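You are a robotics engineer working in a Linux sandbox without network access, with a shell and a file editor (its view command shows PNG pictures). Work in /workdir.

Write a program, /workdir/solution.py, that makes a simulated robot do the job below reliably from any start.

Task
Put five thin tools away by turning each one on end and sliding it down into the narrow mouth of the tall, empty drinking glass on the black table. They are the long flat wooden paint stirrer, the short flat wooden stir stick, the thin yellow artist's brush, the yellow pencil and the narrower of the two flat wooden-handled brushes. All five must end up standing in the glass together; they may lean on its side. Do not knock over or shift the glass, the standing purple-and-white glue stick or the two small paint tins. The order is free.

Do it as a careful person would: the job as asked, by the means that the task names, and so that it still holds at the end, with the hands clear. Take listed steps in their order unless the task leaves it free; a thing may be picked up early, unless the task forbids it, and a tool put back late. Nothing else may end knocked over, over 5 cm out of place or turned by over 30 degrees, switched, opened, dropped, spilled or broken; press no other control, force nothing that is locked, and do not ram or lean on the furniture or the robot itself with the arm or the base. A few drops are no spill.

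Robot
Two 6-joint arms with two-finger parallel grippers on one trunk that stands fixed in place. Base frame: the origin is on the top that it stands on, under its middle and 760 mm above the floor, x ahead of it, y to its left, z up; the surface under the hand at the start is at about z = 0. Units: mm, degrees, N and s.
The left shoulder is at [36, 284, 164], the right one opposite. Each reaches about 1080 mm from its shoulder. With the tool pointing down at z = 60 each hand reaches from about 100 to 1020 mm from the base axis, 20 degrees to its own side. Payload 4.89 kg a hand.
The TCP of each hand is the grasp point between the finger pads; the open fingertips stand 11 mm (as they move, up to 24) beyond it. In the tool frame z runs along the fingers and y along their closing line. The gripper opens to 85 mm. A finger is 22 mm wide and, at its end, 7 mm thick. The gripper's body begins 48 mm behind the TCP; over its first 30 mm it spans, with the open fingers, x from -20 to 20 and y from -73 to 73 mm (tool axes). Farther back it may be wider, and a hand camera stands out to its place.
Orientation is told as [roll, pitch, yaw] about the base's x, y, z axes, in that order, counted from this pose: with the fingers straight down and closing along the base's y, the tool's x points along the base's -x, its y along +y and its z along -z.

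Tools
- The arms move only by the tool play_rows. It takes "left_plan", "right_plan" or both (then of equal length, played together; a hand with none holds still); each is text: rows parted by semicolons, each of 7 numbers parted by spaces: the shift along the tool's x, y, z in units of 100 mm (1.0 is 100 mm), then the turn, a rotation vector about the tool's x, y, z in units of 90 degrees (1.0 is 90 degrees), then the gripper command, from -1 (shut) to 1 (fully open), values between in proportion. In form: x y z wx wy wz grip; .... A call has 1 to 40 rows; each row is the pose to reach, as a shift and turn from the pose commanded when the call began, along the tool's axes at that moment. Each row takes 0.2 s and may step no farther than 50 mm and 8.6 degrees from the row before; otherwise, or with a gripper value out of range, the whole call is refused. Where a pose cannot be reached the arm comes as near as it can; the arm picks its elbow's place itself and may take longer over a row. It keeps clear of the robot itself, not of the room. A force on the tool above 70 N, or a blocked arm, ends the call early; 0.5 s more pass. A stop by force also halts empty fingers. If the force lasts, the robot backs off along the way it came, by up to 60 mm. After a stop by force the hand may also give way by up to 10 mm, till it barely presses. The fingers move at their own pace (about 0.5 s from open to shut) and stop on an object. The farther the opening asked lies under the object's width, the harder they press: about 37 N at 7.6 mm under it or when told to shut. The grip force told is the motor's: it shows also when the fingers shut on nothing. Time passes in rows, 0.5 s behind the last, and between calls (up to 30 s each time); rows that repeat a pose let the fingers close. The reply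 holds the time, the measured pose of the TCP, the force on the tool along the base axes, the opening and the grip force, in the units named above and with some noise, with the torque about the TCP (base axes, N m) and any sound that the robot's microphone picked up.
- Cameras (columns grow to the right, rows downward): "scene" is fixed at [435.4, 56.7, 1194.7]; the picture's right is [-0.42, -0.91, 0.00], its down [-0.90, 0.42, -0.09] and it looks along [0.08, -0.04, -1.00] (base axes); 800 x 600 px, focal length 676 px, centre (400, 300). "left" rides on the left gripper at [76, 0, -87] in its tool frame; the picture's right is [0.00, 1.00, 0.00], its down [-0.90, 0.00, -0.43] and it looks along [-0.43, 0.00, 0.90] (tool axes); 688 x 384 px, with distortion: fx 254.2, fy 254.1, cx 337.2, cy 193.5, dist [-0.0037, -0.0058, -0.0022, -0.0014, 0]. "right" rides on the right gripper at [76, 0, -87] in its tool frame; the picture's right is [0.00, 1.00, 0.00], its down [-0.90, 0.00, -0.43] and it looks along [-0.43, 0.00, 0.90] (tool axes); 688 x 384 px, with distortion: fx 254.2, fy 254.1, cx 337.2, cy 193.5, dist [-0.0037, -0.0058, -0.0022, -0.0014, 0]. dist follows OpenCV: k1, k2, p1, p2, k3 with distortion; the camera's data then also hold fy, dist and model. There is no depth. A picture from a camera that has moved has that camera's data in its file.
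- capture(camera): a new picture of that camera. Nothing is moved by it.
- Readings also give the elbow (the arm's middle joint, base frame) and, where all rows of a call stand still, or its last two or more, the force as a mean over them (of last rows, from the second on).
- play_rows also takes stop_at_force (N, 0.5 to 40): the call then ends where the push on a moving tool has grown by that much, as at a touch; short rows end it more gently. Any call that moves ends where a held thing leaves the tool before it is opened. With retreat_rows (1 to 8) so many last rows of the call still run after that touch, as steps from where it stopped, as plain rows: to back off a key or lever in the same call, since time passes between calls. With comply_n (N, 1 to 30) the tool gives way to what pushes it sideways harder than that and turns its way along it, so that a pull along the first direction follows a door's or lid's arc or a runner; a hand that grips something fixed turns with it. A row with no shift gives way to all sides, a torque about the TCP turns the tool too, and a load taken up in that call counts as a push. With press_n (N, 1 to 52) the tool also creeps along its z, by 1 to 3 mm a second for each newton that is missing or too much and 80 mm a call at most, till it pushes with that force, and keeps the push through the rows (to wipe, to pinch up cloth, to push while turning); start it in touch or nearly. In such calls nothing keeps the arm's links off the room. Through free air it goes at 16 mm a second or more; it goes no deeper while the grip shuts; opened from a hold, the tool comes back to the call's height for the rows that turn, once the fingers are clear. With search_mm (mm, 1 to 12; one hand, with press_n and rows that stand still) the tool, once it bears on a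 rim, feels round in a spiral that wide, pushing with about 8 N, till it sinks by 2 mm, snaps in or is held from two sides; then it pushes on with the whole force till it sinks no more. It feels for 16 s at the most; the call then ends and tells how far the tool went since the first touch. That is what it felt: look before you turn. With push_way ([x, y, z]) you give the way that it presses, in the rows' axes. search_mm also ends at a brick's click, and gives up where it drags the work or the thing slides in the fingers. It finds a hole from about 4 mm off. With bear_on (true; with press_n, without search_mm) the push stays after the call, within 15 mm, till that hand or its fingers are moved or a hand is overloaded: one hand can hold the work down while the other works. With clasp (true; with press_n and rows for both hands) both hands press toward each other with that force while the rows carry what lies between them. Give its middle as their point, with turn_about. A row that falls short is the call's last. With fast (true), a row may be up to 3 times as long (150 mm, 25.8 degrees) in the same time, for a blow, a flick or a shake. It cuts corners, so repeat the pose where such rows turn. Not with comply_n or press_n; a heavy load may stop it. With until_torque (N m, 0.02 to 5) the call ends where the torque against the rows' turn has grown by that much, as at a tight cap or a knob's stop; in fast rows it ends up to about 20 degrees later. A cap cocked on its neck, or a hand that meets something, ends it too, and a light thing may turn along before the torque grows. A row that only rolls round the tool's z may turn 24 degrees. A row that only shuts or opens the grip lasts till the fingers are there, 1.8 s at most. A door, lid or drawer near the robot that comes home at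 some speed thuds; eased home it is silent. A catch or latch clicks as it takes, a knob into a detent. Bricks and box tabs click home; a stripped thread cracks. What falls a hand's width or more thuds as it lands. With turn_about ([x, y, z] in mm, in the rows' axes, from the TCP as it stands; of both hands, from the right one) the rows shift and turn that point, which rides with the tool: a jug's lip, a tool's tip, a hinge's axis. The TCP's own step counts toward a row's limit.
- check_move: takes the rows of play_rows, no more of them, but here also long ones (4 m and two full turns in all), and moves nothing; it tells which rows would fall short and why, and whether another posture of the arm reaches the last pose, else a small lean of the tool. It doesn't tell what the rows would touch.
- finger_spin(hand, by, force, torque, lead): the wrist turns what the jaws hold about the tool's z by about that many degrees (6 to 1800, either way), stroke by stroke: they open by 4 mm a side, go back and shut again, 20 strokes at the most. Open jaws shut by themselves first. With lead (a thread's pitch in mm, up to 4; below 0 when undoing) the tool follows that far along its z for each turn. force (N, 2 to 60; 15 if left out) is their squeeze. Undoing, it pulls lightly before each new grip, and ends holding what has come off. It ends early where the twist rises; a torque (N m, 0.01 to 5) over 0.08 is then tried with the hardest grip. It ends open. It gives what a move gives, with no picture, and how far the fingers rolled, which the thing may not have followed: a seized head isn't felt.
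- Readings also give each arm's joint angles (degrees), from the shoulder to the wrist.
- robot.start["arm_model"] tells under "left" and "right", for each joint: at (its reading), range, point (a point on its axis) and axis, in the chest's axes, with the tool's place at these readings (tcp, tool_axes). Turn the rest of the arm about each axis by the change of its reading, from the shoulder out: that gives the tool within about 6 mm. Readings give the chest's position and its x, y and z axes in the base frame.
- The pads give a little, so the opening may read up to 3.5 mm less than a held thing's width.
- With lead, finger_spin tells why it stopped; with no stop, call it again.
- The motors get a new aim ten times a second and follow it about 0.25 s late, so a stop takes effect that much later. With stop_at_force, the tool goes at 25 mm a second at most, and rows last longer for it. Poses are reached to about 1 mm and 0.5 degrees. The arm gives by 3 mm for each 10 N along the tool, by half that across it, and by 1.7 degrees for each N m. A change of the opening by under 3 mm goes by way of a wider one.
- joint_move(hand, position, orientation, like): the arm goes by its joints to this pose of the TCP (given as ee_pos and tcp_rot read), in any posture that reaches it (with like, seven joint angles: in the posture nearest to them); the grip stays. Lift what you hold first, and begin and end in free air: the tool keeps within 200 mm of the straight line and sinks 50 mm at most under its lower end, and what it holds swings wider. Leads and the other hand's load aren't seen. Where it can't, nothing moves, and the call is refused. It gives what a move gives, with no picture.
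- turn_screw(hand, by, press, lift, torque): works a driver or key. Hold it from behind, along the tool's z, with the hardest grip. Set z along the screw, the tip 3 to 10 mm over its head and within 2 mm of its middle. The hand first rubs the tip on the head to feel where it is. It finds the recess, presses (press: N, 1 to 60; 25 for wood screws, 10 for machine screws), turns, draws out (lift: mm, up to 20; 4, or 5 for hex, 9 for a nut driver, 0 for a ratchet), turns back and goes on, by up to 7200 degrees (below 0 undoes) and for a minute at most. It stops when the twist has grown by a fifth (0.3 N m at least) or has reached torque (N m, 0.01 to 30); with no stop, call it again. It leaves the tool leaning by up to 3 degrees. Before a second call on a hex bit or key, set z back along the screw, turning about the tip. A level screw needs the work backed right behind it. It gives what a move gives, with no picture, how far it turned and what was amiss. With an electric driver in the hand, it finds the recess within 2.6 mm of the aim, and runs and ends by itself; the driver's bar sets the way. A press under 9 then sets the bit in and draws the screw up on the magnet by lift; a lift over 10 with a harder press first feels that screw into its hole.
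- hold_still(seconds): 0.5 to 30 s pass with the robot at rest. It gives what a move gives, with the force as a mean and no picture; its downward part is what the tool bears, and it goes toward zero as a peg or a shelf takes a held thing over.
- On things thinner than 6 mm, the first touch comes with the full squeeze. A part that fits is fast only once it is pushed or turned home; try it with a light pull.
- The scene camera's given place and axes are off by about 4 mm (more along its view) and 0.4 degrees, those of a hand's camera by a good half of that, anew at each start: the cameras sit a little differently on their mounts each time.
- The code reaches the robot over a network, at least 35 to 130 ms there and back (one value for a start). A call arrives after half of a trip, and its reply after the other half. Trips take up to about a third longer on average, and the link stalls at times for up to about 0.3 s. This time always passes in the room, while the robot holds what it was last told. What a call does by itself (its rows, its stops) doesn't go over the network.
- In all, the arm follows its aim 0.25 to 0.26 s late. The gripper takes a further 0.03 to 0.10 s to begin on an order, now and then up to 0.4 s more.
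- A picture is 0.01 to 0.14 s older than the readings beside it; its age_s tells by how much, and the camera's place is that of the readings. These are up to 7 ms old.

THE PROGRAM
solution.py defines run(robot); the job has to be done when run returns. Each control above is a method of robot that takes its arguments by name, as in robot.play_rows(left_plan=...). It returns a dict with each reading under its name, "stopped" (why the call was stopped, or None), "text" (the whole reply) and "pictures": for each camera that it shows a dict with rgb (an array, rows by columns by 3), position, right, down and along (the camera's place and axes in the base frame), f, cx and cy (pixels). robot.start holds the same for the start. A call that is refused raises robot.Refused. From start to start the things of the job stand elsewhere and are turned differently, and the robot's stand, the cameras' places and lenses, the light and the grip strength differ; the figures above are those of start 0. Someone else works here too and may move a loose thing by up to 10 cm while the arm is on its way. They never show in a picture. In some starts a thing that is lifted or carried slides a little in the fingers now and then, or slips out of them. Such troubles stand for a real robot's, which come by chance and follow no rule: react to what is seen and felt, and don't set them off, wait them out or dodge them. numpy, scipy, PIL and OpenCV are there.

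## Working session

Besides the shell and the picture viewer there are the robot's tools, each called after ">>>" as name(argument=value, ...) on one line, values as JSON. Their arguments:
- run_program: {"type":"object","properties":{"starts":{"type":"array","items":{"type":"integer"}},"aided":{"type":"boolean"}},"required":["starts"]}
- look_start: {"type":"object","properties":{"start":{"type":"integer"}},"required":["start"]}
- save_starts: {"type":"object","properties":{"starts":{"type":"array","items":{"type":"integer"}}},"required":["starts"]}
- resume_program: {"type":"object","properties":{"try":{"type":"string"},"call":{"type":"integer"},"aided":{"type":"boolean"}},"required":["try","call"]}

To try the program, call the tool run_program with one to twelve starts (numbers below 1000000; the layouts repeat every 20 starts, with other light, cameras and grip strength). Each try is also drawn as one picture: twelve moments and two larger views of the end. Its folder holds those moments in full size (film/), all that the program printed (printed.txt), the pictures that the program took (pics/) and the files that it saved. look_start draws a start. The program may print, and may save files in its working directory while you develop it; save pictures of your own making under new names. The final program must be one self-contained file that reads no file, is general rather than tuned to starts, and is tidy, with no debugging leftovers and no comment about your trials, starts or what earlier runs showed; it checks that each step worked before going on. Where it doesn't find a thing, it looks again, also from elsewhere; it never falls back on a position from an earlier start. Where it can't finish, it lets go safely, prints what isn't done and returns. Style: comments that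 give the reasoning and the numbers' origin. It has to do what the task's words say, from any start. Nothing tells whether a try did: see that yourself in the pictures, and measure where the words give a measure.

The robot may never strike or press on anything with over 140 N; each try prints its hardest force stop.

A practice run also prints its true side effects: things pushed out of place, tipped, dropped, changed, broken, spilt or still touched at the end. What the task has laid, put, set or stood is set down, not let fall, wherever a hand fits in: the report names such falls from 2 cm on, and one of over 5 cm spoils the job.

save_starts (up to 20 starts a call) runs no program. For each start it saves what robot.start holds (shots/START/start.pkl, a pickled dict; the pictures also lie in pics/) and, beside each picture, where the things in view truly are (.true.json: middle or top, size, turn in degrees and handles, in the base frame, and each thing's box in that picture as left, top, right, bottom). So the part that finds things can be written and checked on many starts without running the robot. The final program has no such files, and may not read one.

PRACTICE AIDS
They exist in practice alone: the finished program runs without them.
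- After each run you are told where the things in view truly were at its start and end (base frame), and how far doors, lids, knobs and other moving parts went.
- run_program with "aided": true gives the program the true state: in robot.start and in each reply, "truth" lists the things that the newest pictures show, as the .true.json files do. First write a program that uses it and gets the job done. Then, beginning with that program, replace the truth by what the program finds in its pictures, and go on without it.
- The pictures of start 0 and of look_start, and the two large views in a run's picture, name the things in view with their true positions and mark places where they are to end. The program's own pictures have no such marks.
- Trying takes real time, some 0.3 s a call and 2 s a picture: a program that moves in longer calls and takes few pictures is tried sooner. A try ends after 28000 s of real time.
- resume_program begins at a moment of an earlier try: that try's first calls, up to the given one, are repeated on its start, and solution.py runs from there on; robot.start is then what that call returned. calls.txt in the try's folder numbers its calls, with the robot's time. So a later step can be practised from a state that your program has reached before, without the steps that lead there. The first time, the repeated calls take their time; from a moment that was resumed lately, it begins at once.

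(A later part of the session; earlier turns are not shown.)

View /workdir/pics/m0.png

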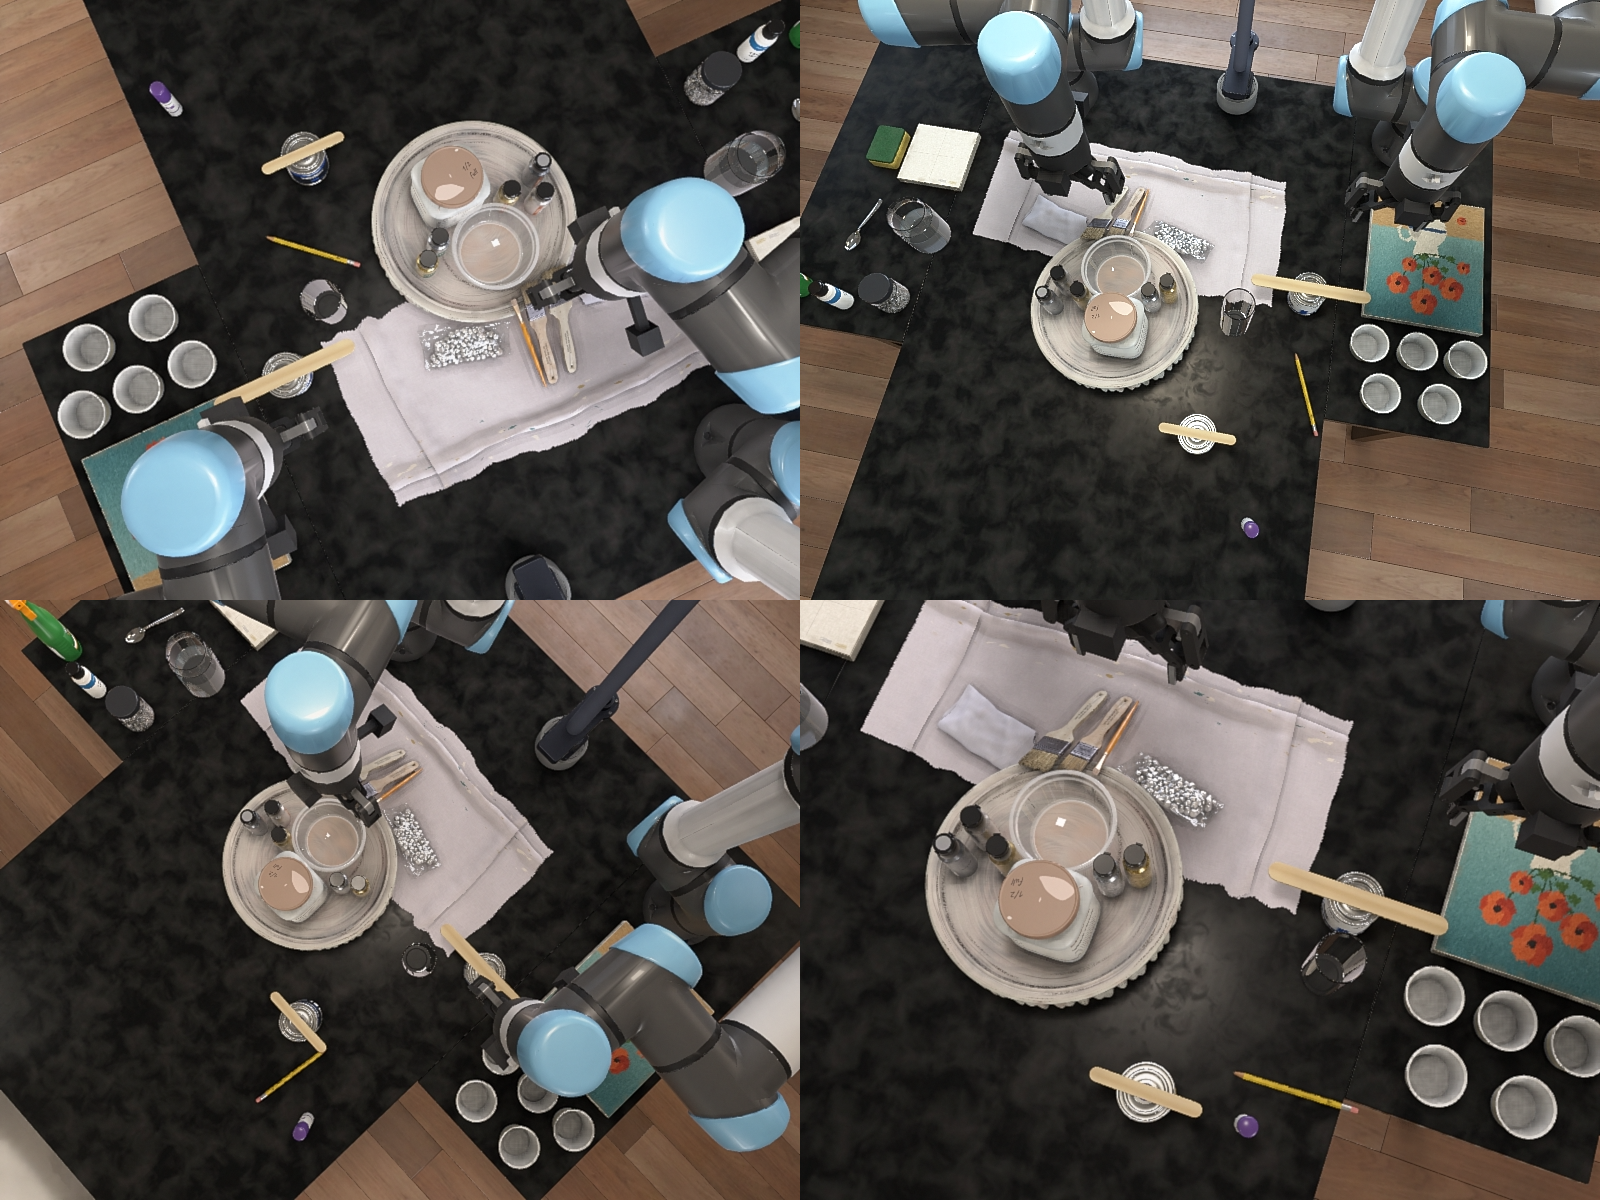

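View /workdir/pics/m1.png

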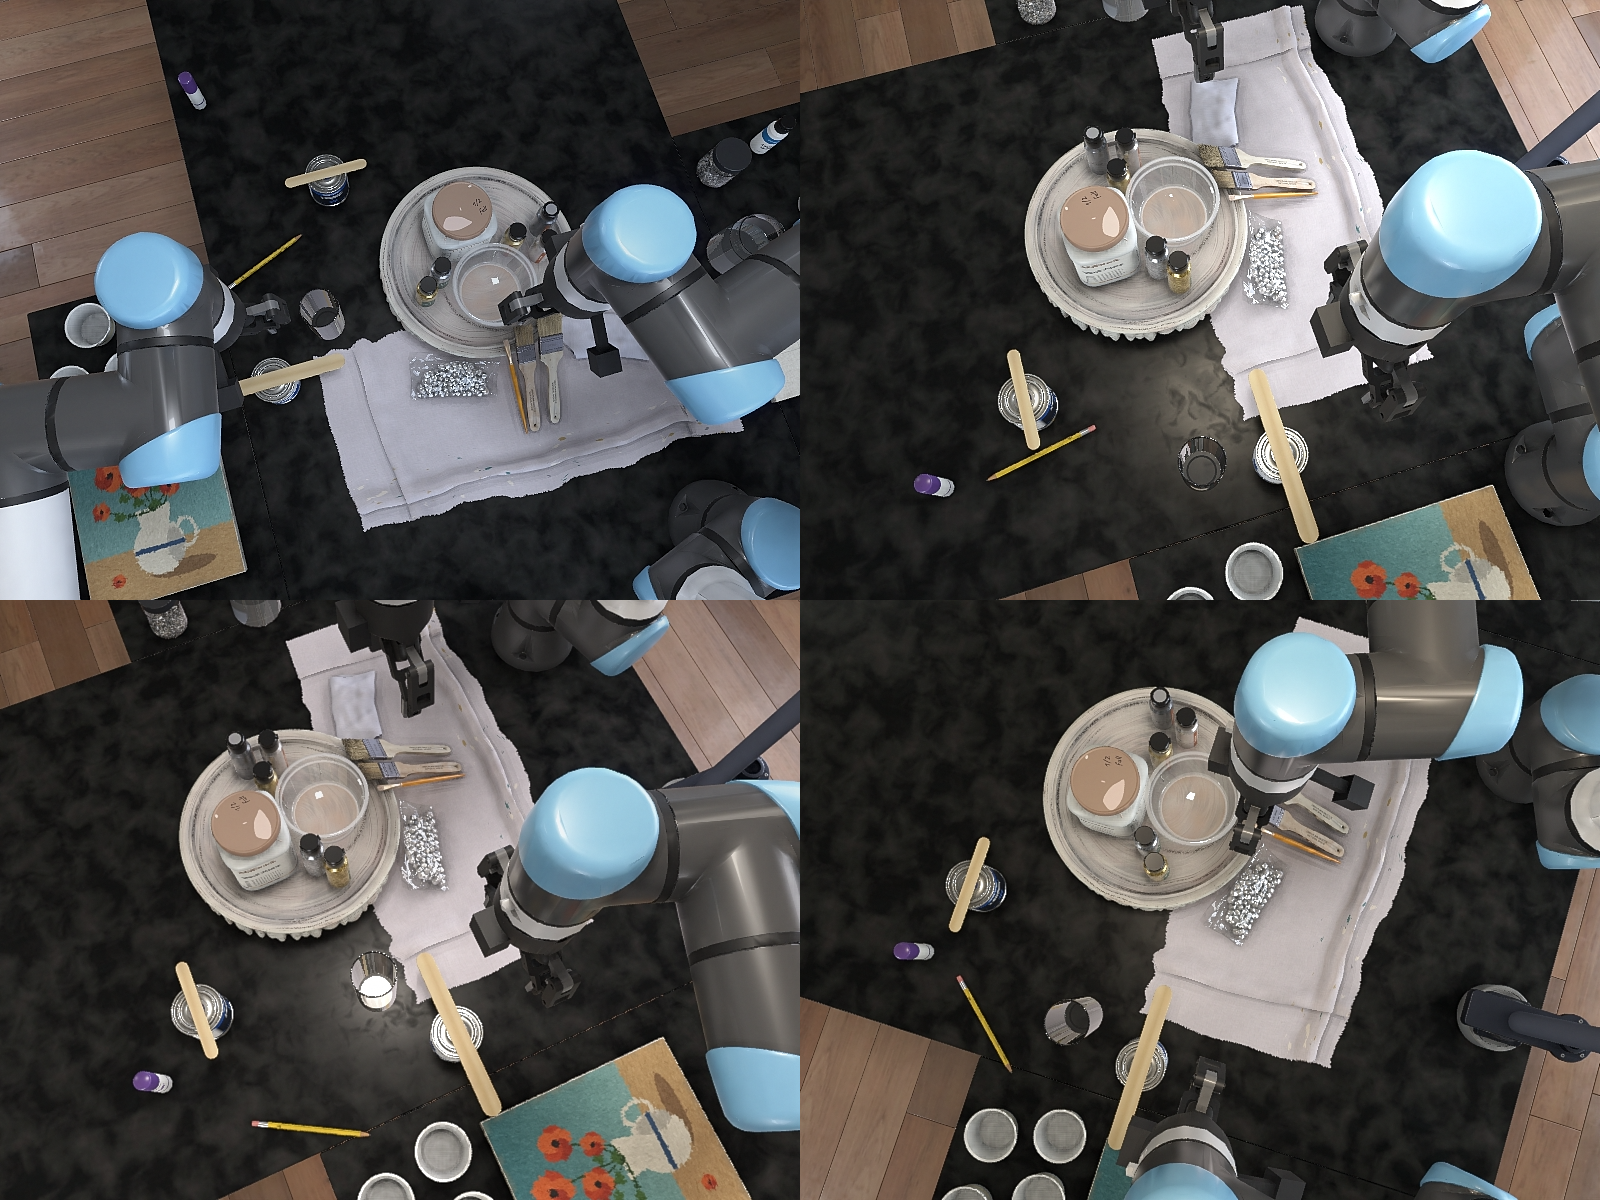

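```bash
mkdir -p /workdir/dev; cd /workdir; cat > dev/base0.py <<'E'
import numpy as np, cv2, pickle, time
from scipy.spatial.transform import Rotation as Rot
R0=np.diag([-1.,1.,-1.])
def unit(v):
    v=np.asarray(v,float); return v/np.linalg.norm(v)
def rpy2R(a): return Rot.from_euler('xyz',a,degrees=True).as_matrix()@R0
def frame(z,xhint):
    z=unit(z); x=np.asarray(xhint,float); x=unit(x-z*(x@z)); return np.column_stack([x,np.cross(z,x),z])
CAM_P=np.array([76.,0,-87]); 
CAM_R=np.column_stack([[0,1,0],unit([-.9023,0,-.431]),unit([-.431,0,.9023])])
def look_pose(eye,target,up):
    a=unit(np.asarray(target,float)-eye); d=-np.asarray(up,float); d=unit(d-a*(d@a)); r=np.cross(d,a)
    R=np.column_stack([r,d,a])@CAM_R.T
    return np.asarray(eye,float)-R@CAM_P,R
class Bot:
    def __init__(s,robot):
        s.r=robot; s.last=robot.start; s.grip={'left':1.,'right':1.}; s.n=0
    def pose(s,h): return np.array(s.last[h+'_ee_pos']),rpy2R(s.last[h+'_tcp_rot'])
    def move(s,h,p,R,grip=None,step=40,ang=7,**kw):
        if grip is not None: s.grip[h]=grip
        p0,Ra=s.pose(h)
        d=Ra.T@(np.asarray(p,float)-p0); w=Rot.from_matrix(Ra.T@R).as_rotvec(degrees=True)
        n=max(1,int(np.ceil(max(np.linalg.norm(d)/step,np.linalg.norm(w)/ang))))
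        n=min(n,40)
        rows=';'.join(' '.join('%.5f'%v for v in [*(d*k/n/100),*(w*k/n/90),s.grip[h]]) for k in range(1,n+1))
        t=time.time()
        s.last=s.r.play_rows(**{h+'_plan':rows},**kw)
        p1,R1=s.pose(h)
        print('move',h,n,'err',np.round(p1-p,1),round(np.degrees(Rot.from_matrix(R1.T@R).magnitude()),2),s.last['stopped'],list(s.last.get('pictures',{})),s.last[h+'_joint angles'],'t',s.last['t'])
        return s.last
    def snap(s,c,name):
        r=s.r.capture(camera=c); s.n+=1
        pickle.dump(r,open(f'{s.n:02d}_{name}.pkl','wb'))
        return r
E
cat dev/base0.py > solution.py; cat >> solution.py <<'E'
def run(robot):
    b=Bot(robot)
    print([k for k in dir(robot) if not k.startswith('_')])
    T={t['name']:t for t in robot.start['truth']}
    print(robot.start['truth'][:2])
    g=np.array(T['tall glass']['centre'],float); g[2]=0
    r=b.move('right',*look_pose([375,-190,260],[375,-190,0],[-1,0,0])); print(r['text'])
    r=b.snap('right','brush_top'); print(r['text'], r.keys())
    b.move('right',*look_pose([330,-190,230],[420,-190,50],[-1,0,0]))
    b.snap('right','brush_top2')
    b.move('right',*look_pose([400,-150,260],[400,-190,50],[0,1,0]))
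    b.snap('right','brush_top3')
    b.move('right',[400,-300,420],R0)
    b.move('left',*look_pose(g+[0,0,350],g,[-1,0,0]))
    b.snap('left','glass_top')
    b.move('left',*look_pose(g+[-80,40,300],g+[0,0,130],[-1,0.5,0]))
    b.snap('left','glass_obl')
    b.move('left',g+[-60,30,200],frame([.87,-.5,-.3],[0,0,1]))
    b.snap('left','glass_side')
    b.snap('scene','sc')
    b.move('left',g+[-60,30,300],frame([.87,-.5,-.3],[0,0,1]))
    b.move('left',*look_pose([780,50,280],[830,50,70],[-1,0,0]))
    b.snap('left','stick')
    b.snap('scene','sc')
E
```

```text
(no output)
```

>>> run_program(starts=[0], aided=true)

```text
start 0: the program ran to its end; ended at 28 s after 18 calls; force stops 0; side effects: none; picture: runs/002_start0/film.png
truly, at the start (base frame, mm): wooden paint paddle middle [500.0, 230.0, 74.0], turned -90.0 degrees; tall glass middle [580.0, 120.0, 75.0], turned -90.0 degrees; round display stand middle [604.0, -166.0, 34.0], turned -90.0 degrees; yellow artist brush middle [375.0, -164.0, 42.0], turned 0.0 degrees; pencil middle [683.0, 106.0, 4.0], turned 48.0 degrees; narrow chip brush middle [382.0, -188.0, 46.0], turned -6.0 degrees; wooden stir stick middle [830.0, 50.0, 73.0], turned -90.0 degrees; glue stick middle [1026.0, 227.0, 49.0], turned -99.0 degrees; pearl paint flip lid middle [585.0, -268.0, 159.0], turned to -0.0 degrees (shut 0.0, open 150.0); gold glitter paint flip lid middle [565.0, -57.0, 159.0], turned to -0.0 degrees (shut 0.0, open 150.0); silver glitter paint flip lid middle [589.0, -88.0, 159.0], turned to -0.0 degrees (shut 0.0, open 150.0); gold paint flip lid middle [611.0, -222.0, 159.0], turned to -0.0 degrees (shut 0.0, open 150.0); black bottle cap middle [586.0, -268.0, 148.0], turned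 -86.0 degrees; brown jar lid middle [661.0, -140.0, 185.0], turned -89.0 degrees; black bottle cap middle [565.0, -57.0, 148.0], turned -93.0 degrees; black bottle cap middle [589.0, -88.0, 148.0], turned -76.0 degrees
truly, at the end (base frame, mm): wooden paint paddle middle [500.0, 230.0, 74.0], turned -90.0 degrees; tall glass middle [580.0, 120.0, 75.0], turned -90.0 degrees; round display stand middle [604.0, -166.0, 34.0], turned -90.0 degrees; yellow artist brush middle [375.0, -164.0, 42.0], turned 0.0 degrees; pencil middle [683.0, 106.0, 4.0], turned 48.0 degrees; narrow chip brush middle [382.0, -188.0, 46.0], turned -6.0 degrees; wooden stir stick middle [830.0, 50.0, 73.0], turned -90.0 degrees; glue stick middle [1026.0, 227.0, 49.0], turned -99.0 degrees; small enamel tin middle [830.0, 50.0, 36.0], turned -90.0 degrees; brown jar lid middle [661.0, -140.0, 185.0], turned -89.0 degrees; base paint jar middle [661.0, -140.0, 125.0], turned -89.0 degrees; silver glitter paint flip lid middle [589.0, -88.0, 159.0], turned to -0.0 degrees (shut 0.0, open 150.0); black bottle cap middle [589.0, -88.0, 148.0], turned -76.0 degrees; gold glitter paint flip lid middle [565.0, -57.0, 159.0], turned to -0.0 degrees (shut 0.0, open 150.0); black bottle cap middle [565.0, -57.0, 148.0], turned -93.0 degrees; silver glitter paint bottle middle [589.0, -88.0, 107.0], turned -76.0 degrees
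truly, parts that move: pearl paint flip lid turns from 0 (shut) to 150 (open) degrees: -0 at the start, -0 to -0 on the way, -0 at the end; gold glitter paint flip lid turns from 0 (shut) to 150 (open) degrees: -0 at the start, -0 to -0 on the way, -0 at the end; silver glitter paint flip lid turns from 0 (shut) to 150 (open) degrees: -0 at the start, -0 to -0 on the way, -0 at the end; gold paint flip lid turns from 0 (shut) to 150 (open) degrees: -0 at the start, -0 to -0 on the way, -0 at the end; silver paint flip lid turns from 0 (shut) to 150 (open) degrees: -0 at the start, -0 to -0 on the way, -0 at the end
['Refused', 'start']
[{'name': 'wooden paint paddle', 'centre': [500.0, 230.0, 74.0], 'size': [250.0, 26.0, 4.0], 'yaw': -90.0, 'tilt': 0, 'foot_top_z': [72.0, 76.0]}, {'name': 'tall glass', 'centre': [580.0, 120.0, 75.0], 'size': [64.0, 62.0, 150.0], 'yaw': -90.0, 'tilt': 0, 'foot_top_z': [0.0, 150.0]}]
move right 7 err [-2.6 -0.2  1.5] 0.2 None [] [11.7, 6.1, 0.0, 110.5, 91.3, 85.0, 10.5] t 2.2
t: 2.2
left_ee_pos: [421.3, 219.2, 453.0]
left_tcp_rot: [0.0, 0.0, 0.0]
left_ft_force: [0.4, 1.0, 0.0]
left_moment: [-0.03, 0.03, 0.01]
left_opening: 85.2
left_finger_force: 0.0
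left_joint angles: [10.1, -11.4, 0.0, 84.4, 73.1, 90.0, 10.1]
left_elbow: [-23.9, 426.8, 581.7]
right_ee_pos: [403.5, -190.2, 150.2]
right_tcp_rot: [0.0, 25.7, 0.1]
right_ft_force: [1.2, 0.1, 0.0]
right_moment: [-0.01, 0.06, 0.02]
right_opening: 85.4
right_finger_force: 0.1
right_joint angles: [11.7, 6.1, 0.0, 110.5, 91.3, 85.0, 10.5]
right_elbow: [103.7, -404.1, 585.8]
right joints allow a turn about the tool's z of: [160.0, -180.0]
chest position: [-0.2, -0.0, 164.0]
chest axes: [[1.0, 0.0, -0.0001], [0.0, 1.0, 0.0], [0.0001, 0.0, 1.0]]
taken dict_keys(['stopped', 'text', 'taken', 'truth', 'pictures'])
move right 4 err [ 1.6 -0.6 -0.8] 0.27 None [] [14.8, -5.9, 0.0, 127.1, 122.4, 90.4, 14.8] t 3.7
move right 14 err [ 1.6  0.9 -0.4] 0.28 None [] [3.8, -12.3, 0.0, 131.5, 120.1, 75.1, 94.0] t 7.3
move right 14 err [-0.6  1.6  0.1] 0.3 None [] [-1.9, -19.7, 0.0, 95.2, 75.3, 90.2, -2.1] t 10.9
move left 8 err [0.  0.  0.4] 0.28 None [] [13.9, 32.2, 0.0, 61.3, 68.6, 84.1, 12.3] t 13.2
move left 6 err [ 0.3 -1.  -0.4] 0.42 None [] [17.0, 12.8, 0.0, 95.8, 111.0, 89.9, -9.3] t 15.2
move left 26 err [-0.9  1.1 -0.6] 0.48 None [] [4.2, 22.1, 0.0, 146.5, 240.4, 65.4, 172.7] t 21.2
move left 3 err [-0.6 -0.1 -0.4] 0.36 None [] [4.5, 0.4, 0.0, 142.7, 214.5, 65.9, 172.1] t 22.7
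move left 23 err [-19.2   4.9   9.5] 9.61 None [] [13.9, 69.1, 0.0, 2.1, 60.5, 80.7, 20.8] t 28.0
```

```bash
cd /workdir; ls -R runs/002_start0 | head -60; cat runs/002_start0/calls.txt | cut -c1-150
```

```text
runs/002_start0:
01_brush_top.pkl
02_brush_top2.pkl
03_brush_top3.pkl
04_glass_top.pkl
05_glass_obl.pkl
06_glass_side.pkl
07_sc.pkl
08_stick.pkl
09_sc.pkl
calls.txt
film
film.png
pics
printed.txt
solution.py

runs/002_start0/film:
00_0s.png
01_7s.png
02_7s.png
03_13s.png
04_21s.png
05_21s.png
06_21s.png
07_21s.png
08_28s.png
09_28s.png
10_28s.png
11_28s.png

runs/002_start0/pics:
000_left.json
000_left.png
000_right.json
000_right.png
000_scene.json
000_scene.png
002_right.json
002_right.png
004_right.json
004_right.png
007_right.json
007_right.png
011_left.json
011_left.png
013_left.json
013_left.png
016_left.json
016_left.png
017_scene.json
017_scene.png
021_left.json
021_left.png
022_scene.json
022_scene.png
1 2.2 s play_rows
2 2.3 s capture
3 3.7 s play_rows
4 3.9 s capture
5 7.3 s play_rows
6 7.4 s capture
7 10.9 s play_rows
8 13.2 s play_rows
9 13.4 s capture
10 15.2 s play_rows
11 15.3 s capture
12 21.2 s play_rows
13 21.3 s capture
14 21.4 s capture
15 22.7 s play_rows
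16 28.0 s play_rows
17 28.1 s capture
18 28.3 s capture
```

```bash
cd /workdir; cat > dev/mont.py <<'E'
import sys
from PIL import Image
# mont.py out cols scale files[:x0,y0,x1,y1]
out,cols,sc=sys.argv[1],int(sys.argv[2]),float(sys.argv[3])
ims=[]
for f in sys.argv[4:]:
    if ':' in f:
        f,c=f.split(':'); im=Image.open(f).convert('RGB').crop(tuple(map(int,c.split(','))))
    else: im=Image.open(f).convert('RGB')
    ims.append(im.resize((int(im.width*sc),int(im.height*sc)),Image.BICUBIC))
w=max(i.width for i in ims); h=max(i.height for i in ims)
M=Image.new('RGB',(w*cols,h*((len(ims)+cols-1)//cols)))
for k,i in enumerate(ims): M.paste(i,((k%cols)*w,(k//cols)*h))
M.save(out)
E
P=runs/002_start0/pics
python3 dev/mont.py pics/a.png 2 1.2 $P/002_right.png $P/004_right.png $P/007_right.png $P/011_left.png $P/013_left.png $P/016_left.png
python3 dev/mont.py pics/b.png 2 3.5 $P/002_right.png:230,70,450,320 $P/004_right.png:230,30,450,280
```

```text
(no output)
```

View /workdir/pics/a.png

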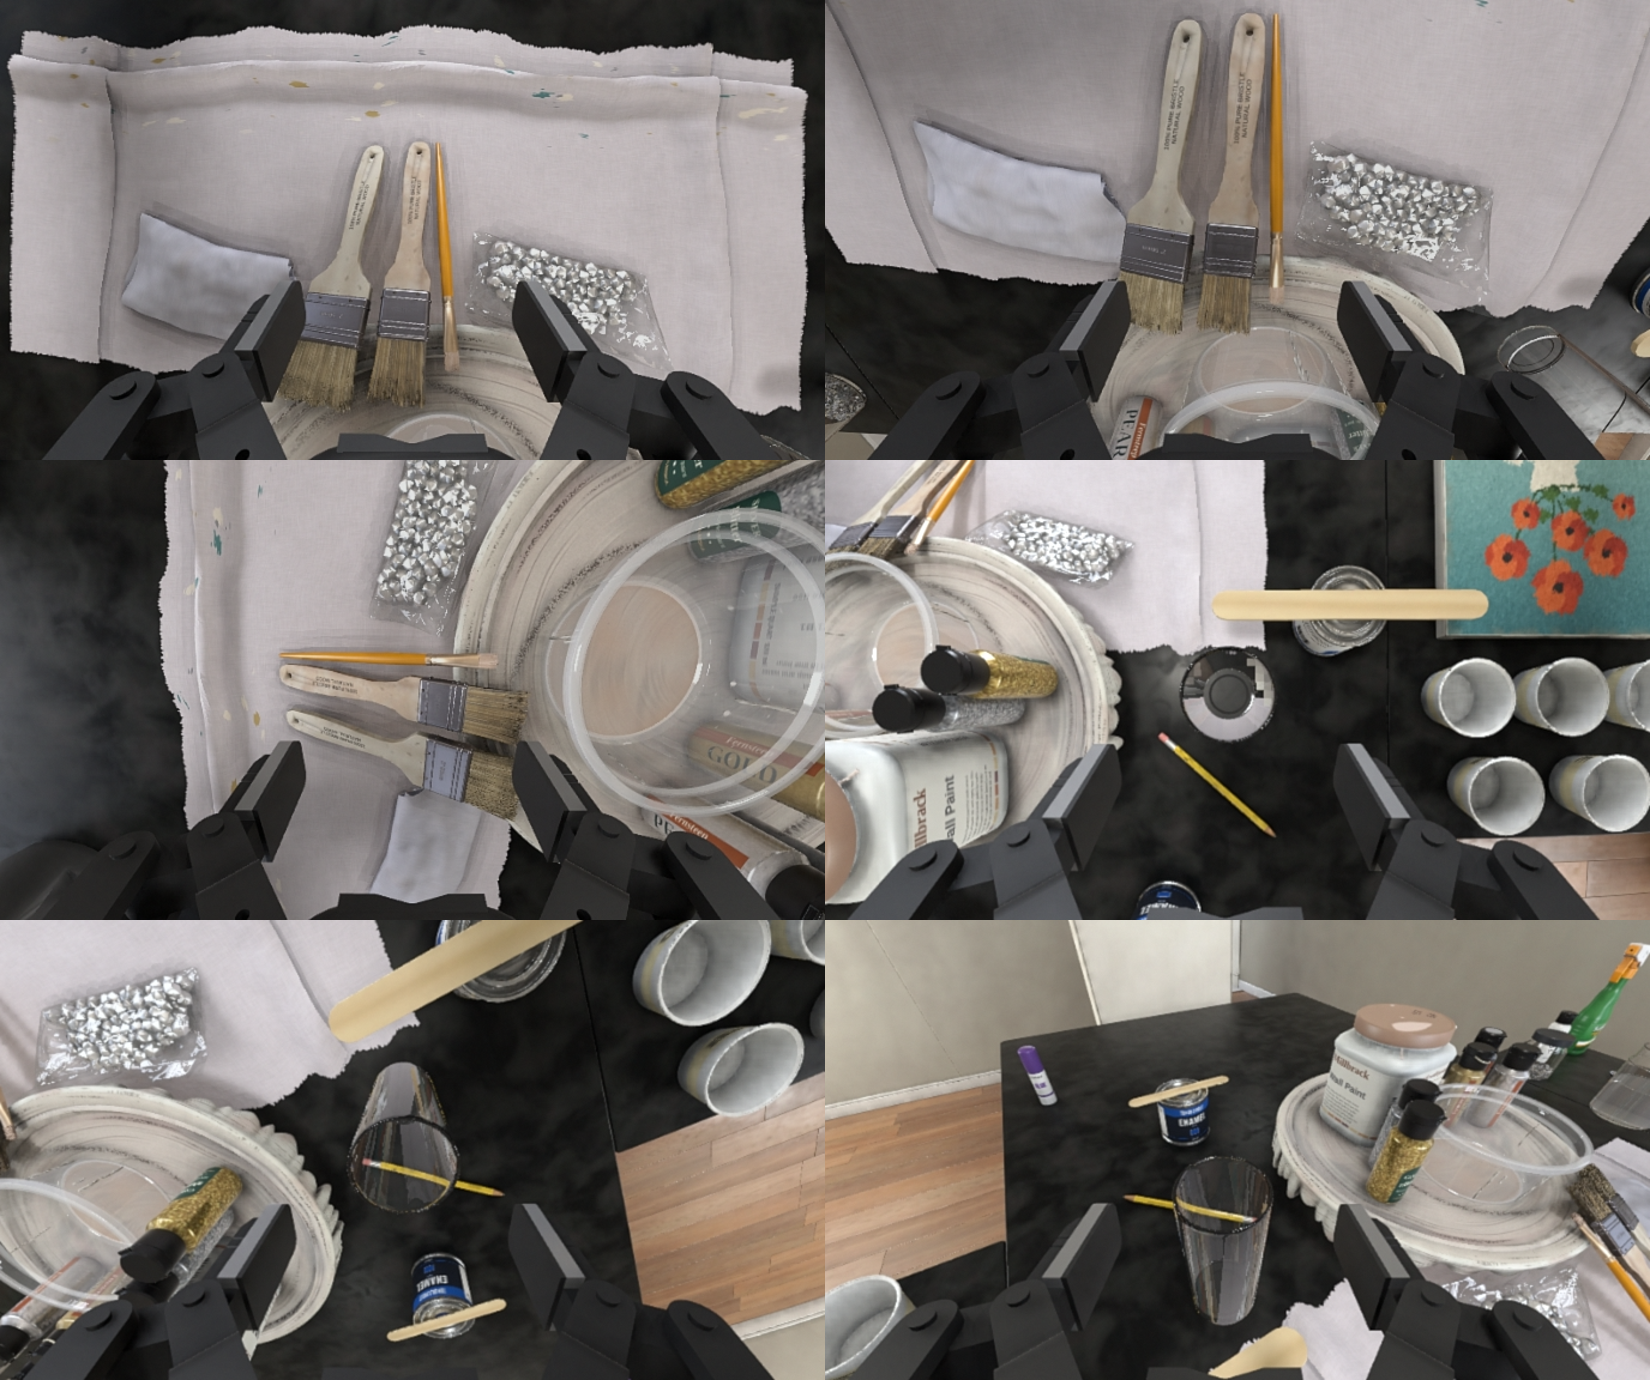

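View /workdir/pics/b.png

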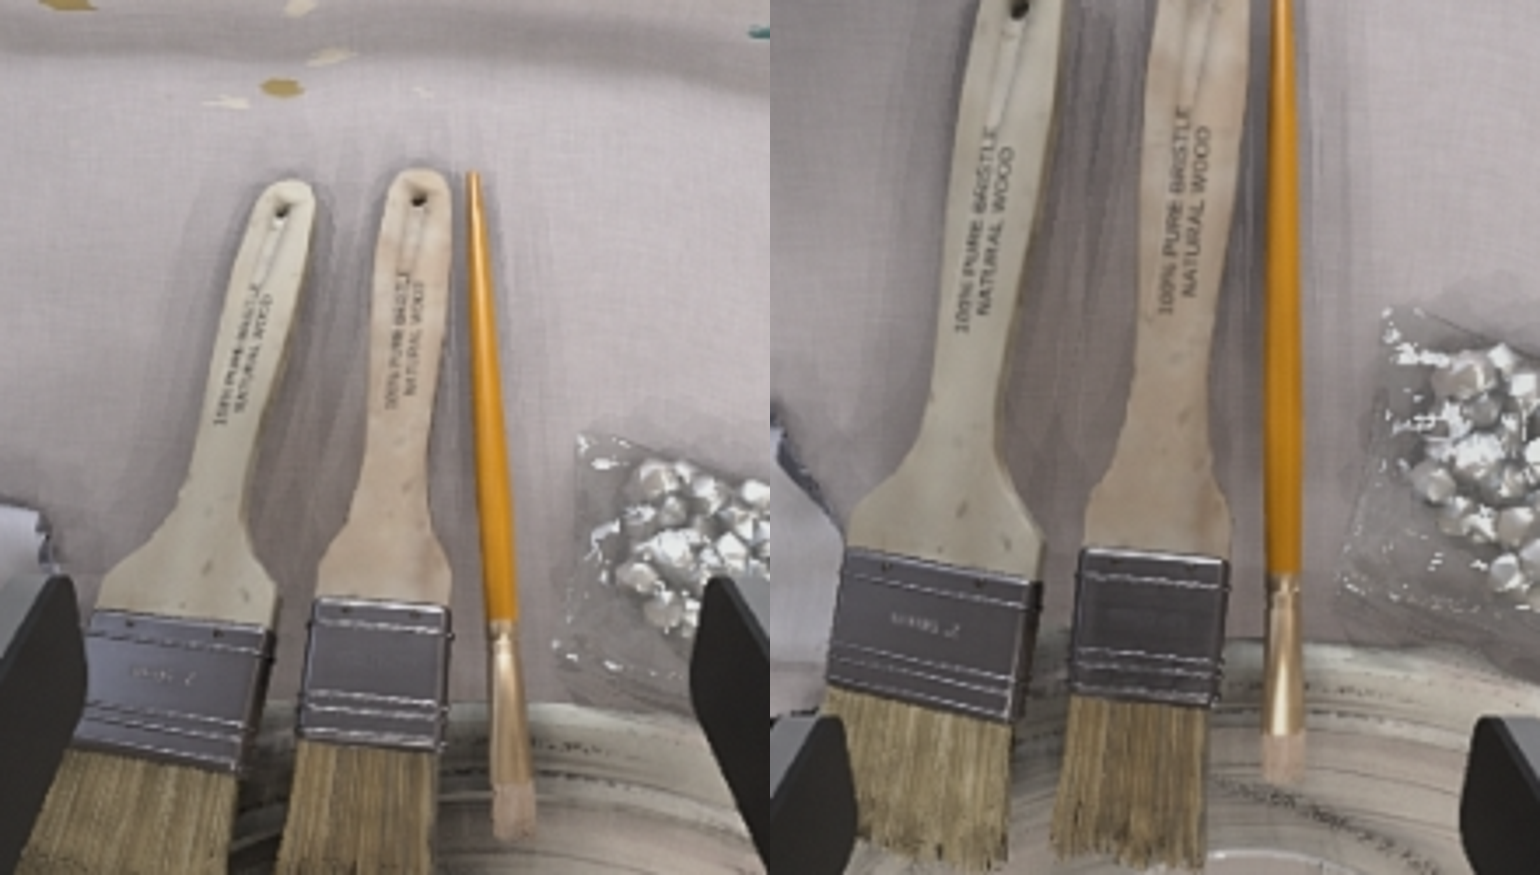

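```bash
cd /workdir; P=runs/002_start0/pics
python3 dev/mont.py pics/a.png 3 4 $P/011_left.png:270,120,400,300 $P/013_left.png:270,100,400,280 $P/016_left.png:270,170,400,350
cat > dev/cam.py <<'E'
import numpy as np, cv2, pickle, json
def proj(c,P):
    P=np.asarray(P,float)-np.asarray(c['position'])
    z=P@np.asarray(c['along']); x=P@np.asarray(c['right'])/z; y=P@np.asarray(c['down'])/z
    if 'dist' in c:
        k1,k2,p1,p2,k3=c['dist']; r2=x*x+y*y; s=1+r2*(k1+r2*(k2+r2*k3))
        x,y=x*s+2*p1*x*y+p2*(r2+2*x*x),y*s+p1*(r2+2*y*y)+2*p2*x*y
    return np.stack([c['f']*x+c['cx'],c.get('fy',c['f'])*y+c['cy']],-1)
def rect(c,o,u,v,ur,vr,s):
    U,V=np.meshgrid(np.arange(ur[0],ur[1],1/s),np.arange(vr[0],vr[1],1/s))
    q=proj(c,np.asarray(o)+U[...,None]*np.asarray(u)+V[...,None]*np.asarray(v)).astype(np.float32)
    return cv2.remap(c['rgb'],q[...,0],q[...,1],cv2.INTER_CUBIC)
def load(f):
    c=json.load(open(f.replace('.png','.json'))); c['rgb']=cv2.imread(f)[...,::-1].copy(); return c
E
cat > /tmp/a.py <<'E'
import sys; sys.path.insert(0,'dev')
from cam import *
P='runs/002_start0/pics/'
t=np.radians(26); u=[np.cos(t),0,np.sin(t)]
ims=[]
for f in ['002_right','004_right','007_right']:
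    c=load(P+f+'.png')
    im=rect(c,[382,-188,50],[0,1,0],u,(-70,50),(-110,130),4)
    for k in range(0,im.shape[0],40): im[k,::4]=[255,0,0] if k!=440 else [0,255,0]
    for k in range(0,im.shape[1],40): im[::4,k]=[255,0,0] if k!=280 else [0,255,0]
    ims.append(im)
cv2.imwrite('pics/b.png',np.hstack(ims)[...,::-1])
E
python3 /tmp/a.py
```

```text
(no output)
```

View /workdir/pics/a.png

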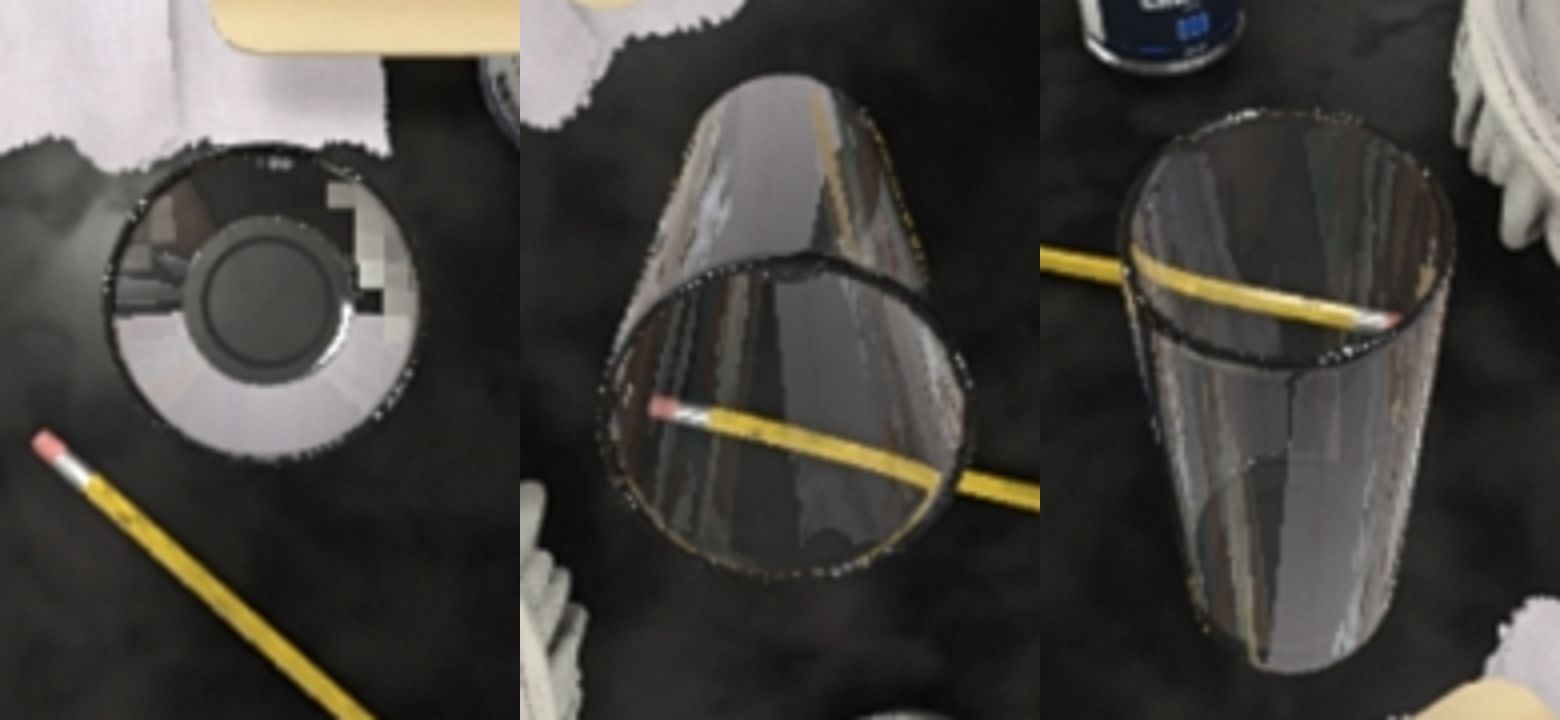

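View /workdir/pics/b.png

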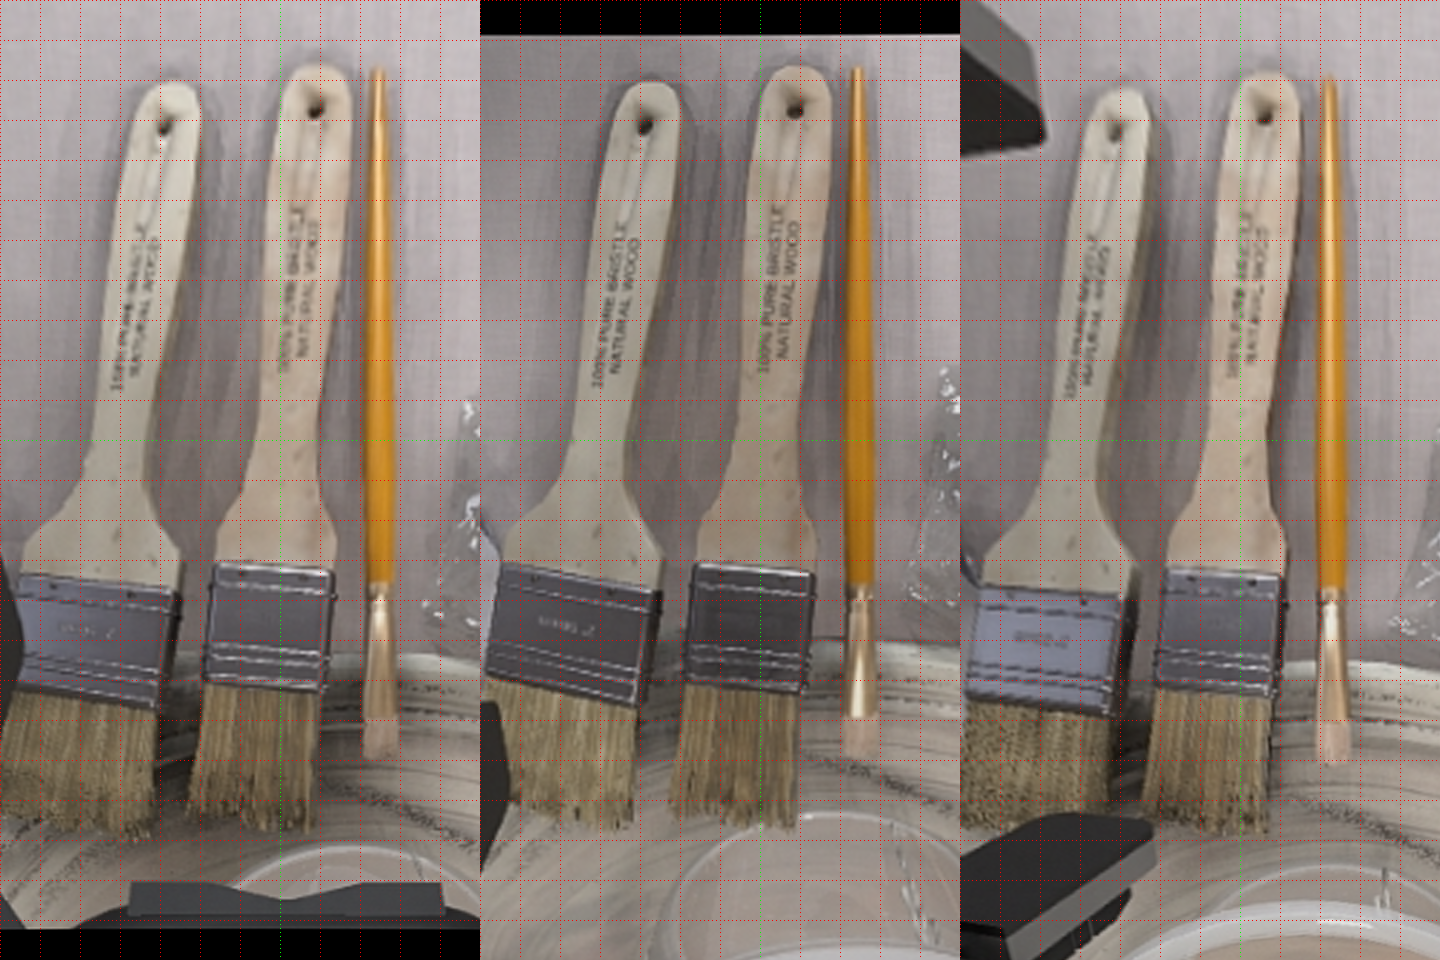

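```bash
cd /workdir; cat > dev/base1.py <<'E'
import numpy as np, cv2, pickle, time
from scipy.spatial.transform import Rotation as Rot
UP=np.array([0,0,1.])
R0=np.diag([-1.,1.,-1.])
def unit(v):
    v=np.asarray(v,float); return v/np.linalg.norm(v)
def rpy2R(a): return Rot.from_euler('xyz',a,degrees=True).as_matrix()@R0
def rotv(w): return cv2.Rodrigues(np.asarray(w,float))[0]
def logR(R): return Rot.from_matrix(R).as_rotvec()
def frame(z,xhint):
    z=unit(z); x=np.asarray(xhint,float); x=unit(x-z*(x@z)); return np.column_stack([x,np.cross(z,x),z])
def azim(d): return np.array([np.cos(np.radians(d)),np.sin(np.radians(d)),0])
CAM_P=np.array([76.,0,-87]); 
CAM_R=np.column_stack([[0,1,0],unit([-.9023,0,-.431]),unit([-.431,0,.9023])])
def look_pose(eye,target,up):
    a=unit(np.asarray(target,float)-eye); d=-np.asarray(up,float); d=unit(d-a*(d@a)); r=np.cross(d,a)
    R=np.column_stack([r,d,a])@CAM_R.T
    return np.asarray(eye,float)-R@CAM_P,R
J=[0,1,3,4,5,6]
class Kin:
    def __init__(s,start,h):
        m=start['arm_model'][h]; o=np.array(start['chest position'])
        s.q0=np.radians(m['at'])[J]; s.lim=np.radians(m['range'])[J]
        s.pt=np.array(m['point'])[J]+o; s.ax=np.array([unit(m['axis'][j]) for j in J])
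        s.p0=np.array(start[h+'_ee_pos']); s.R0=rpy2R(start[h+'_tcp_rot'])
    def fk(s,q):
        R=np.eye(3); t=np.zeros(3); P=[];A=[]
        for k in range(6):
            P.append(R@s.pt[k]+t); A.append(R@s.ax[k])
            r=rotv(s.ax[k]*(q[k]-s.q0[k])); t=t+R@(s.pt[k]-r@s.pt[k]); R=R@r
        return R@s.p0+t,R@s.R0,np.array(P),np.array(A)
    def ik(s,p,R,q):
        q=np.array(q,float)
        for i in range(60):
            p1,R1,P,A=s.fk(q); e=np.r_[p-p1,200*logR(R@R1.T)]
            if np.linalg.norm(e)<.05:
                for k in range(6):
                    if q[k]>s.lim[k,1]: q[k]-=2*np.pi
                    elif q[k]<s.lim[k,0]: q[k]+=2*np.pi
                return q
            Jm=np.vstack([np.cross(A,p1-P).T,200*A.T]); dq=Jm.T@np.linalg.solve(Jm@Jm.T+25*np.eye(6),e)
            q+=dq*min(1,.4/np.abs(dq).max())
        return None
class Bot:
    def __init__(s,robot):
        s.r=robot; s.last=robot.start; s.grip={'left':85.,'right':85.}; s.n=0
        s.kin={h:Kin(robot.start,h) for h in s.grip}
    def pose(s,h): return np.array(s.last[h+'_ee_pos']),rpy2R(s.last[h+'_tcp_rot'])
    def q(s,h): return np.radians(s.last[h+'_joint angles'])[J]
    def play(s,h,poses,tag='',**kw):
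        while poses:
            p0,Ra=s.pose(h); part,poses=poses[:40],poses[40:]
            rows=';'.join(' '.join('%.5f'%v for v in [*(Ra.T@(p-p0)/100),*(logR(Ra.T@R)*2/np.pi),s.grip[h]/42.5-1]) for p,R in part)
            s.last=s.r.play_rows(**{h+'_plan':rows},**kw)
            p1,R1=s.pose(h); p,R=part[-1]
            print(tag,h,len(part),'at',p1,'err',np.round(p1-p,1),round(np.degrees(np.linalg.norm(logR(R1.T@R))),2),s.last['stopped'],np.round(np.degrees(s.q(h))),'F',s.last[h+'_ft_force'],'open',s.last[h+'_opening'],s.last[h+'_finger_force'],'t',s.last['t'],'fk',np.round(s.kin[h].fk(s.q(h))[0]-p1,1))
            if s.last['stopped']: print(s.last['text']); break
        return s.last
    def line(s,h,p,R=None,step=30,ang=6,**kw):
        p0,Ra=s.pose(h); p=np.asarray(p,float); R=Ra if R is None else R
        w=logR(Ra.T@R); n=max(1,int(np.ceil(1.5*max(np.linalg.norm(p-p0)/step,np.degrees(np.linalg.norm(w))/ang))))
        t=np.arange(1,n+1)/n; t=t*t*(3-2*t)
        return s.play(h,[(p0+(p-p0)*k,Ra@rotv(w*k)) for k in t]+[(p,R)],**kw)
    def go(s,h,p,R,**kw):
        K=s.kin[h]; q0=s.q(h); q1=K.ik(p,R,K.q0); 
        p0,Ra=s.pose(h); pf,Rf=K.fk(q0)[:2]
        ts=np.linspace(0,1,101); F=[K.fk(q0+(q1-q0)*t)[:2] for t in ts]
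        m=max(max(np.linalg.norm(a[0]-b[0])/45,np.degrees(np.linalg.norm(logR(a[1].T@b[1])))/7.8) for a,b in zip(F,F[1:]))*100
        n=int(np.ceil(m*1.5))+1; t=np.arange(1,n+1)/n; t=t*t*(3-2*t); out=[]
        for k in t:
            a,b=K.fk(q0+(q1-q0)*k)[:2]; out.append((a+(p0-pf)*(1-k),b@rotv(logR(Rf.T@Ra)*(1-k))))
        return s.play(h,out+out[-1:],**kw)
    def jaw(s,h,w):
        s.grip[h]=w; return s.play(h,[s.pose(h)]*2,tag='jaw')
    def snap(s,c,name):
        r=s.r.capture(camera=c); s.n+=1; r['state']=s.last
        pickle.dump(r,open(f'{s.n:02d}_{name}.pkl','wb'))
        return r
def grasp_pose(T,u,n,alpha,sA,depth):
    a=np.radians(alpha); n=unit(n-u*(n@u)); z=-u*np.cos(a)-n*np.sin(a); x=-u*np.sin(a)+n*np.cos(a)
    return T+u*(sA+11*np.sin(a)+24*np.cos(a))+n*(11*np.cos(a)+24*np.sin(a)-depth),np.column_stack([x,np.cross(z,x),z])
E
cat dev/base1.py > solution.py; cat >> solution.py <<'E'
NAMES=['wooden stir stick','yellow artist brush','pencil','narrow chip brush','wooden paint paddle']
def show(r,tag):
    print('  TRUTH',tag,[(t['name'][-6:],t['centre'],t['yaw'],t['tilt'],t['foot_top_z']) for t in r['truth'] if t['name'] in NAMES+['tall glass']])
def run(robot):
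    b=Bot(robot)
    T={t['name']:t for t in robot.start['truth']}
    g=np.array(T['tall glass']['centre'],float); g[2]=0
    A=azim(-30); B=np.cross(UP,A)
    obs=look_pose(g-B*190+[0,0,330],g+[0,0,170],-UP)
    park=(np.array([400,-400,420.]),R0)
    b.go('right',*park)
    plan=[('wooden stir stick',60,135,11,30,(12,0),(16,0)),
          ('yellow artist brush',60,148,9,14,(8,-12),(16,-15)),
          ('pencil',62,147,3,30,(8,12),(16,15)),
          ('narrow chip brush',60,146,9,33,(-3,0),(3,0)),
          ('wooden paint paddle',60,208,11,40,(-14,0),(-16,0))]
    for name,al,sA,dep,op,foot,top in plan:
        t=T[name]; c=np.array(t['centre'],float); L=t['size'][0]
        u=azim(t['yaw'])*np.cos(np.radians(t['tilt']))+UP*np.sin(np.radians(t['tilt']))
        if 'wooden' in name: u=-u
        if 'artist' in name: c+=[0,0.7,4]
        if 'chip' in name: c+=[0,1,3]
        p,R=grasp_pose(c-u*L/2,u,UP,al,sA,dep)
        b.grip['left']=op
        b.go('left',p+[0,0,230],R)
        b.line('left',p+[0,0,30],R); b.line('left',p+[0,0,18],R)
        show(b.snap('left','pre'),name)
        b.line('left',p,R,step=5,stop_at_force=3,tag='down')
        b.jaw('left',0)
        b.snap('left','shut')
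        b.line('left',p+[0,0,60],R,step=15)
        show(b.snap('left','lift'),'lifted')
        b.line('left',p+[0,0,260],R)
        f=g+A*foot[0]+B*foot[1]; tp=g+A*top[0]+B*top[1]+UP*150
        p,R=grasp_pose(f+UP*175,UP,-A,al,sA,dep)
        b.go('left',p,R)
        b.go('right',*obs)
        show(b.snap('right','obs'),'hover'); b.snap('left','hover')
        p,R=grasp_pose(f+UP*40,UP,-A,al,sA,dep)
        b.line('left',p,R,step=15)
        p,R=grasp_pose(f+UP*2,unit(tp-f),-A,al,sA,dep)
        b.line('left',p,R,step=3,stop_at_force=2,tag='insert')
        show(b.snap('right','in'),'in')
        b.jaw('left',b.last['left_opening']+9)
        p,R=b.pose('left')
        b.line('left',p-R[:,2]*60,R,step=10)
        b.line('left',p-R[:,2]*100+UP*150,R)
        show(b.snap('right','out'),'out')
        b.go('right',*park)
E
```

```text
(no output)
```

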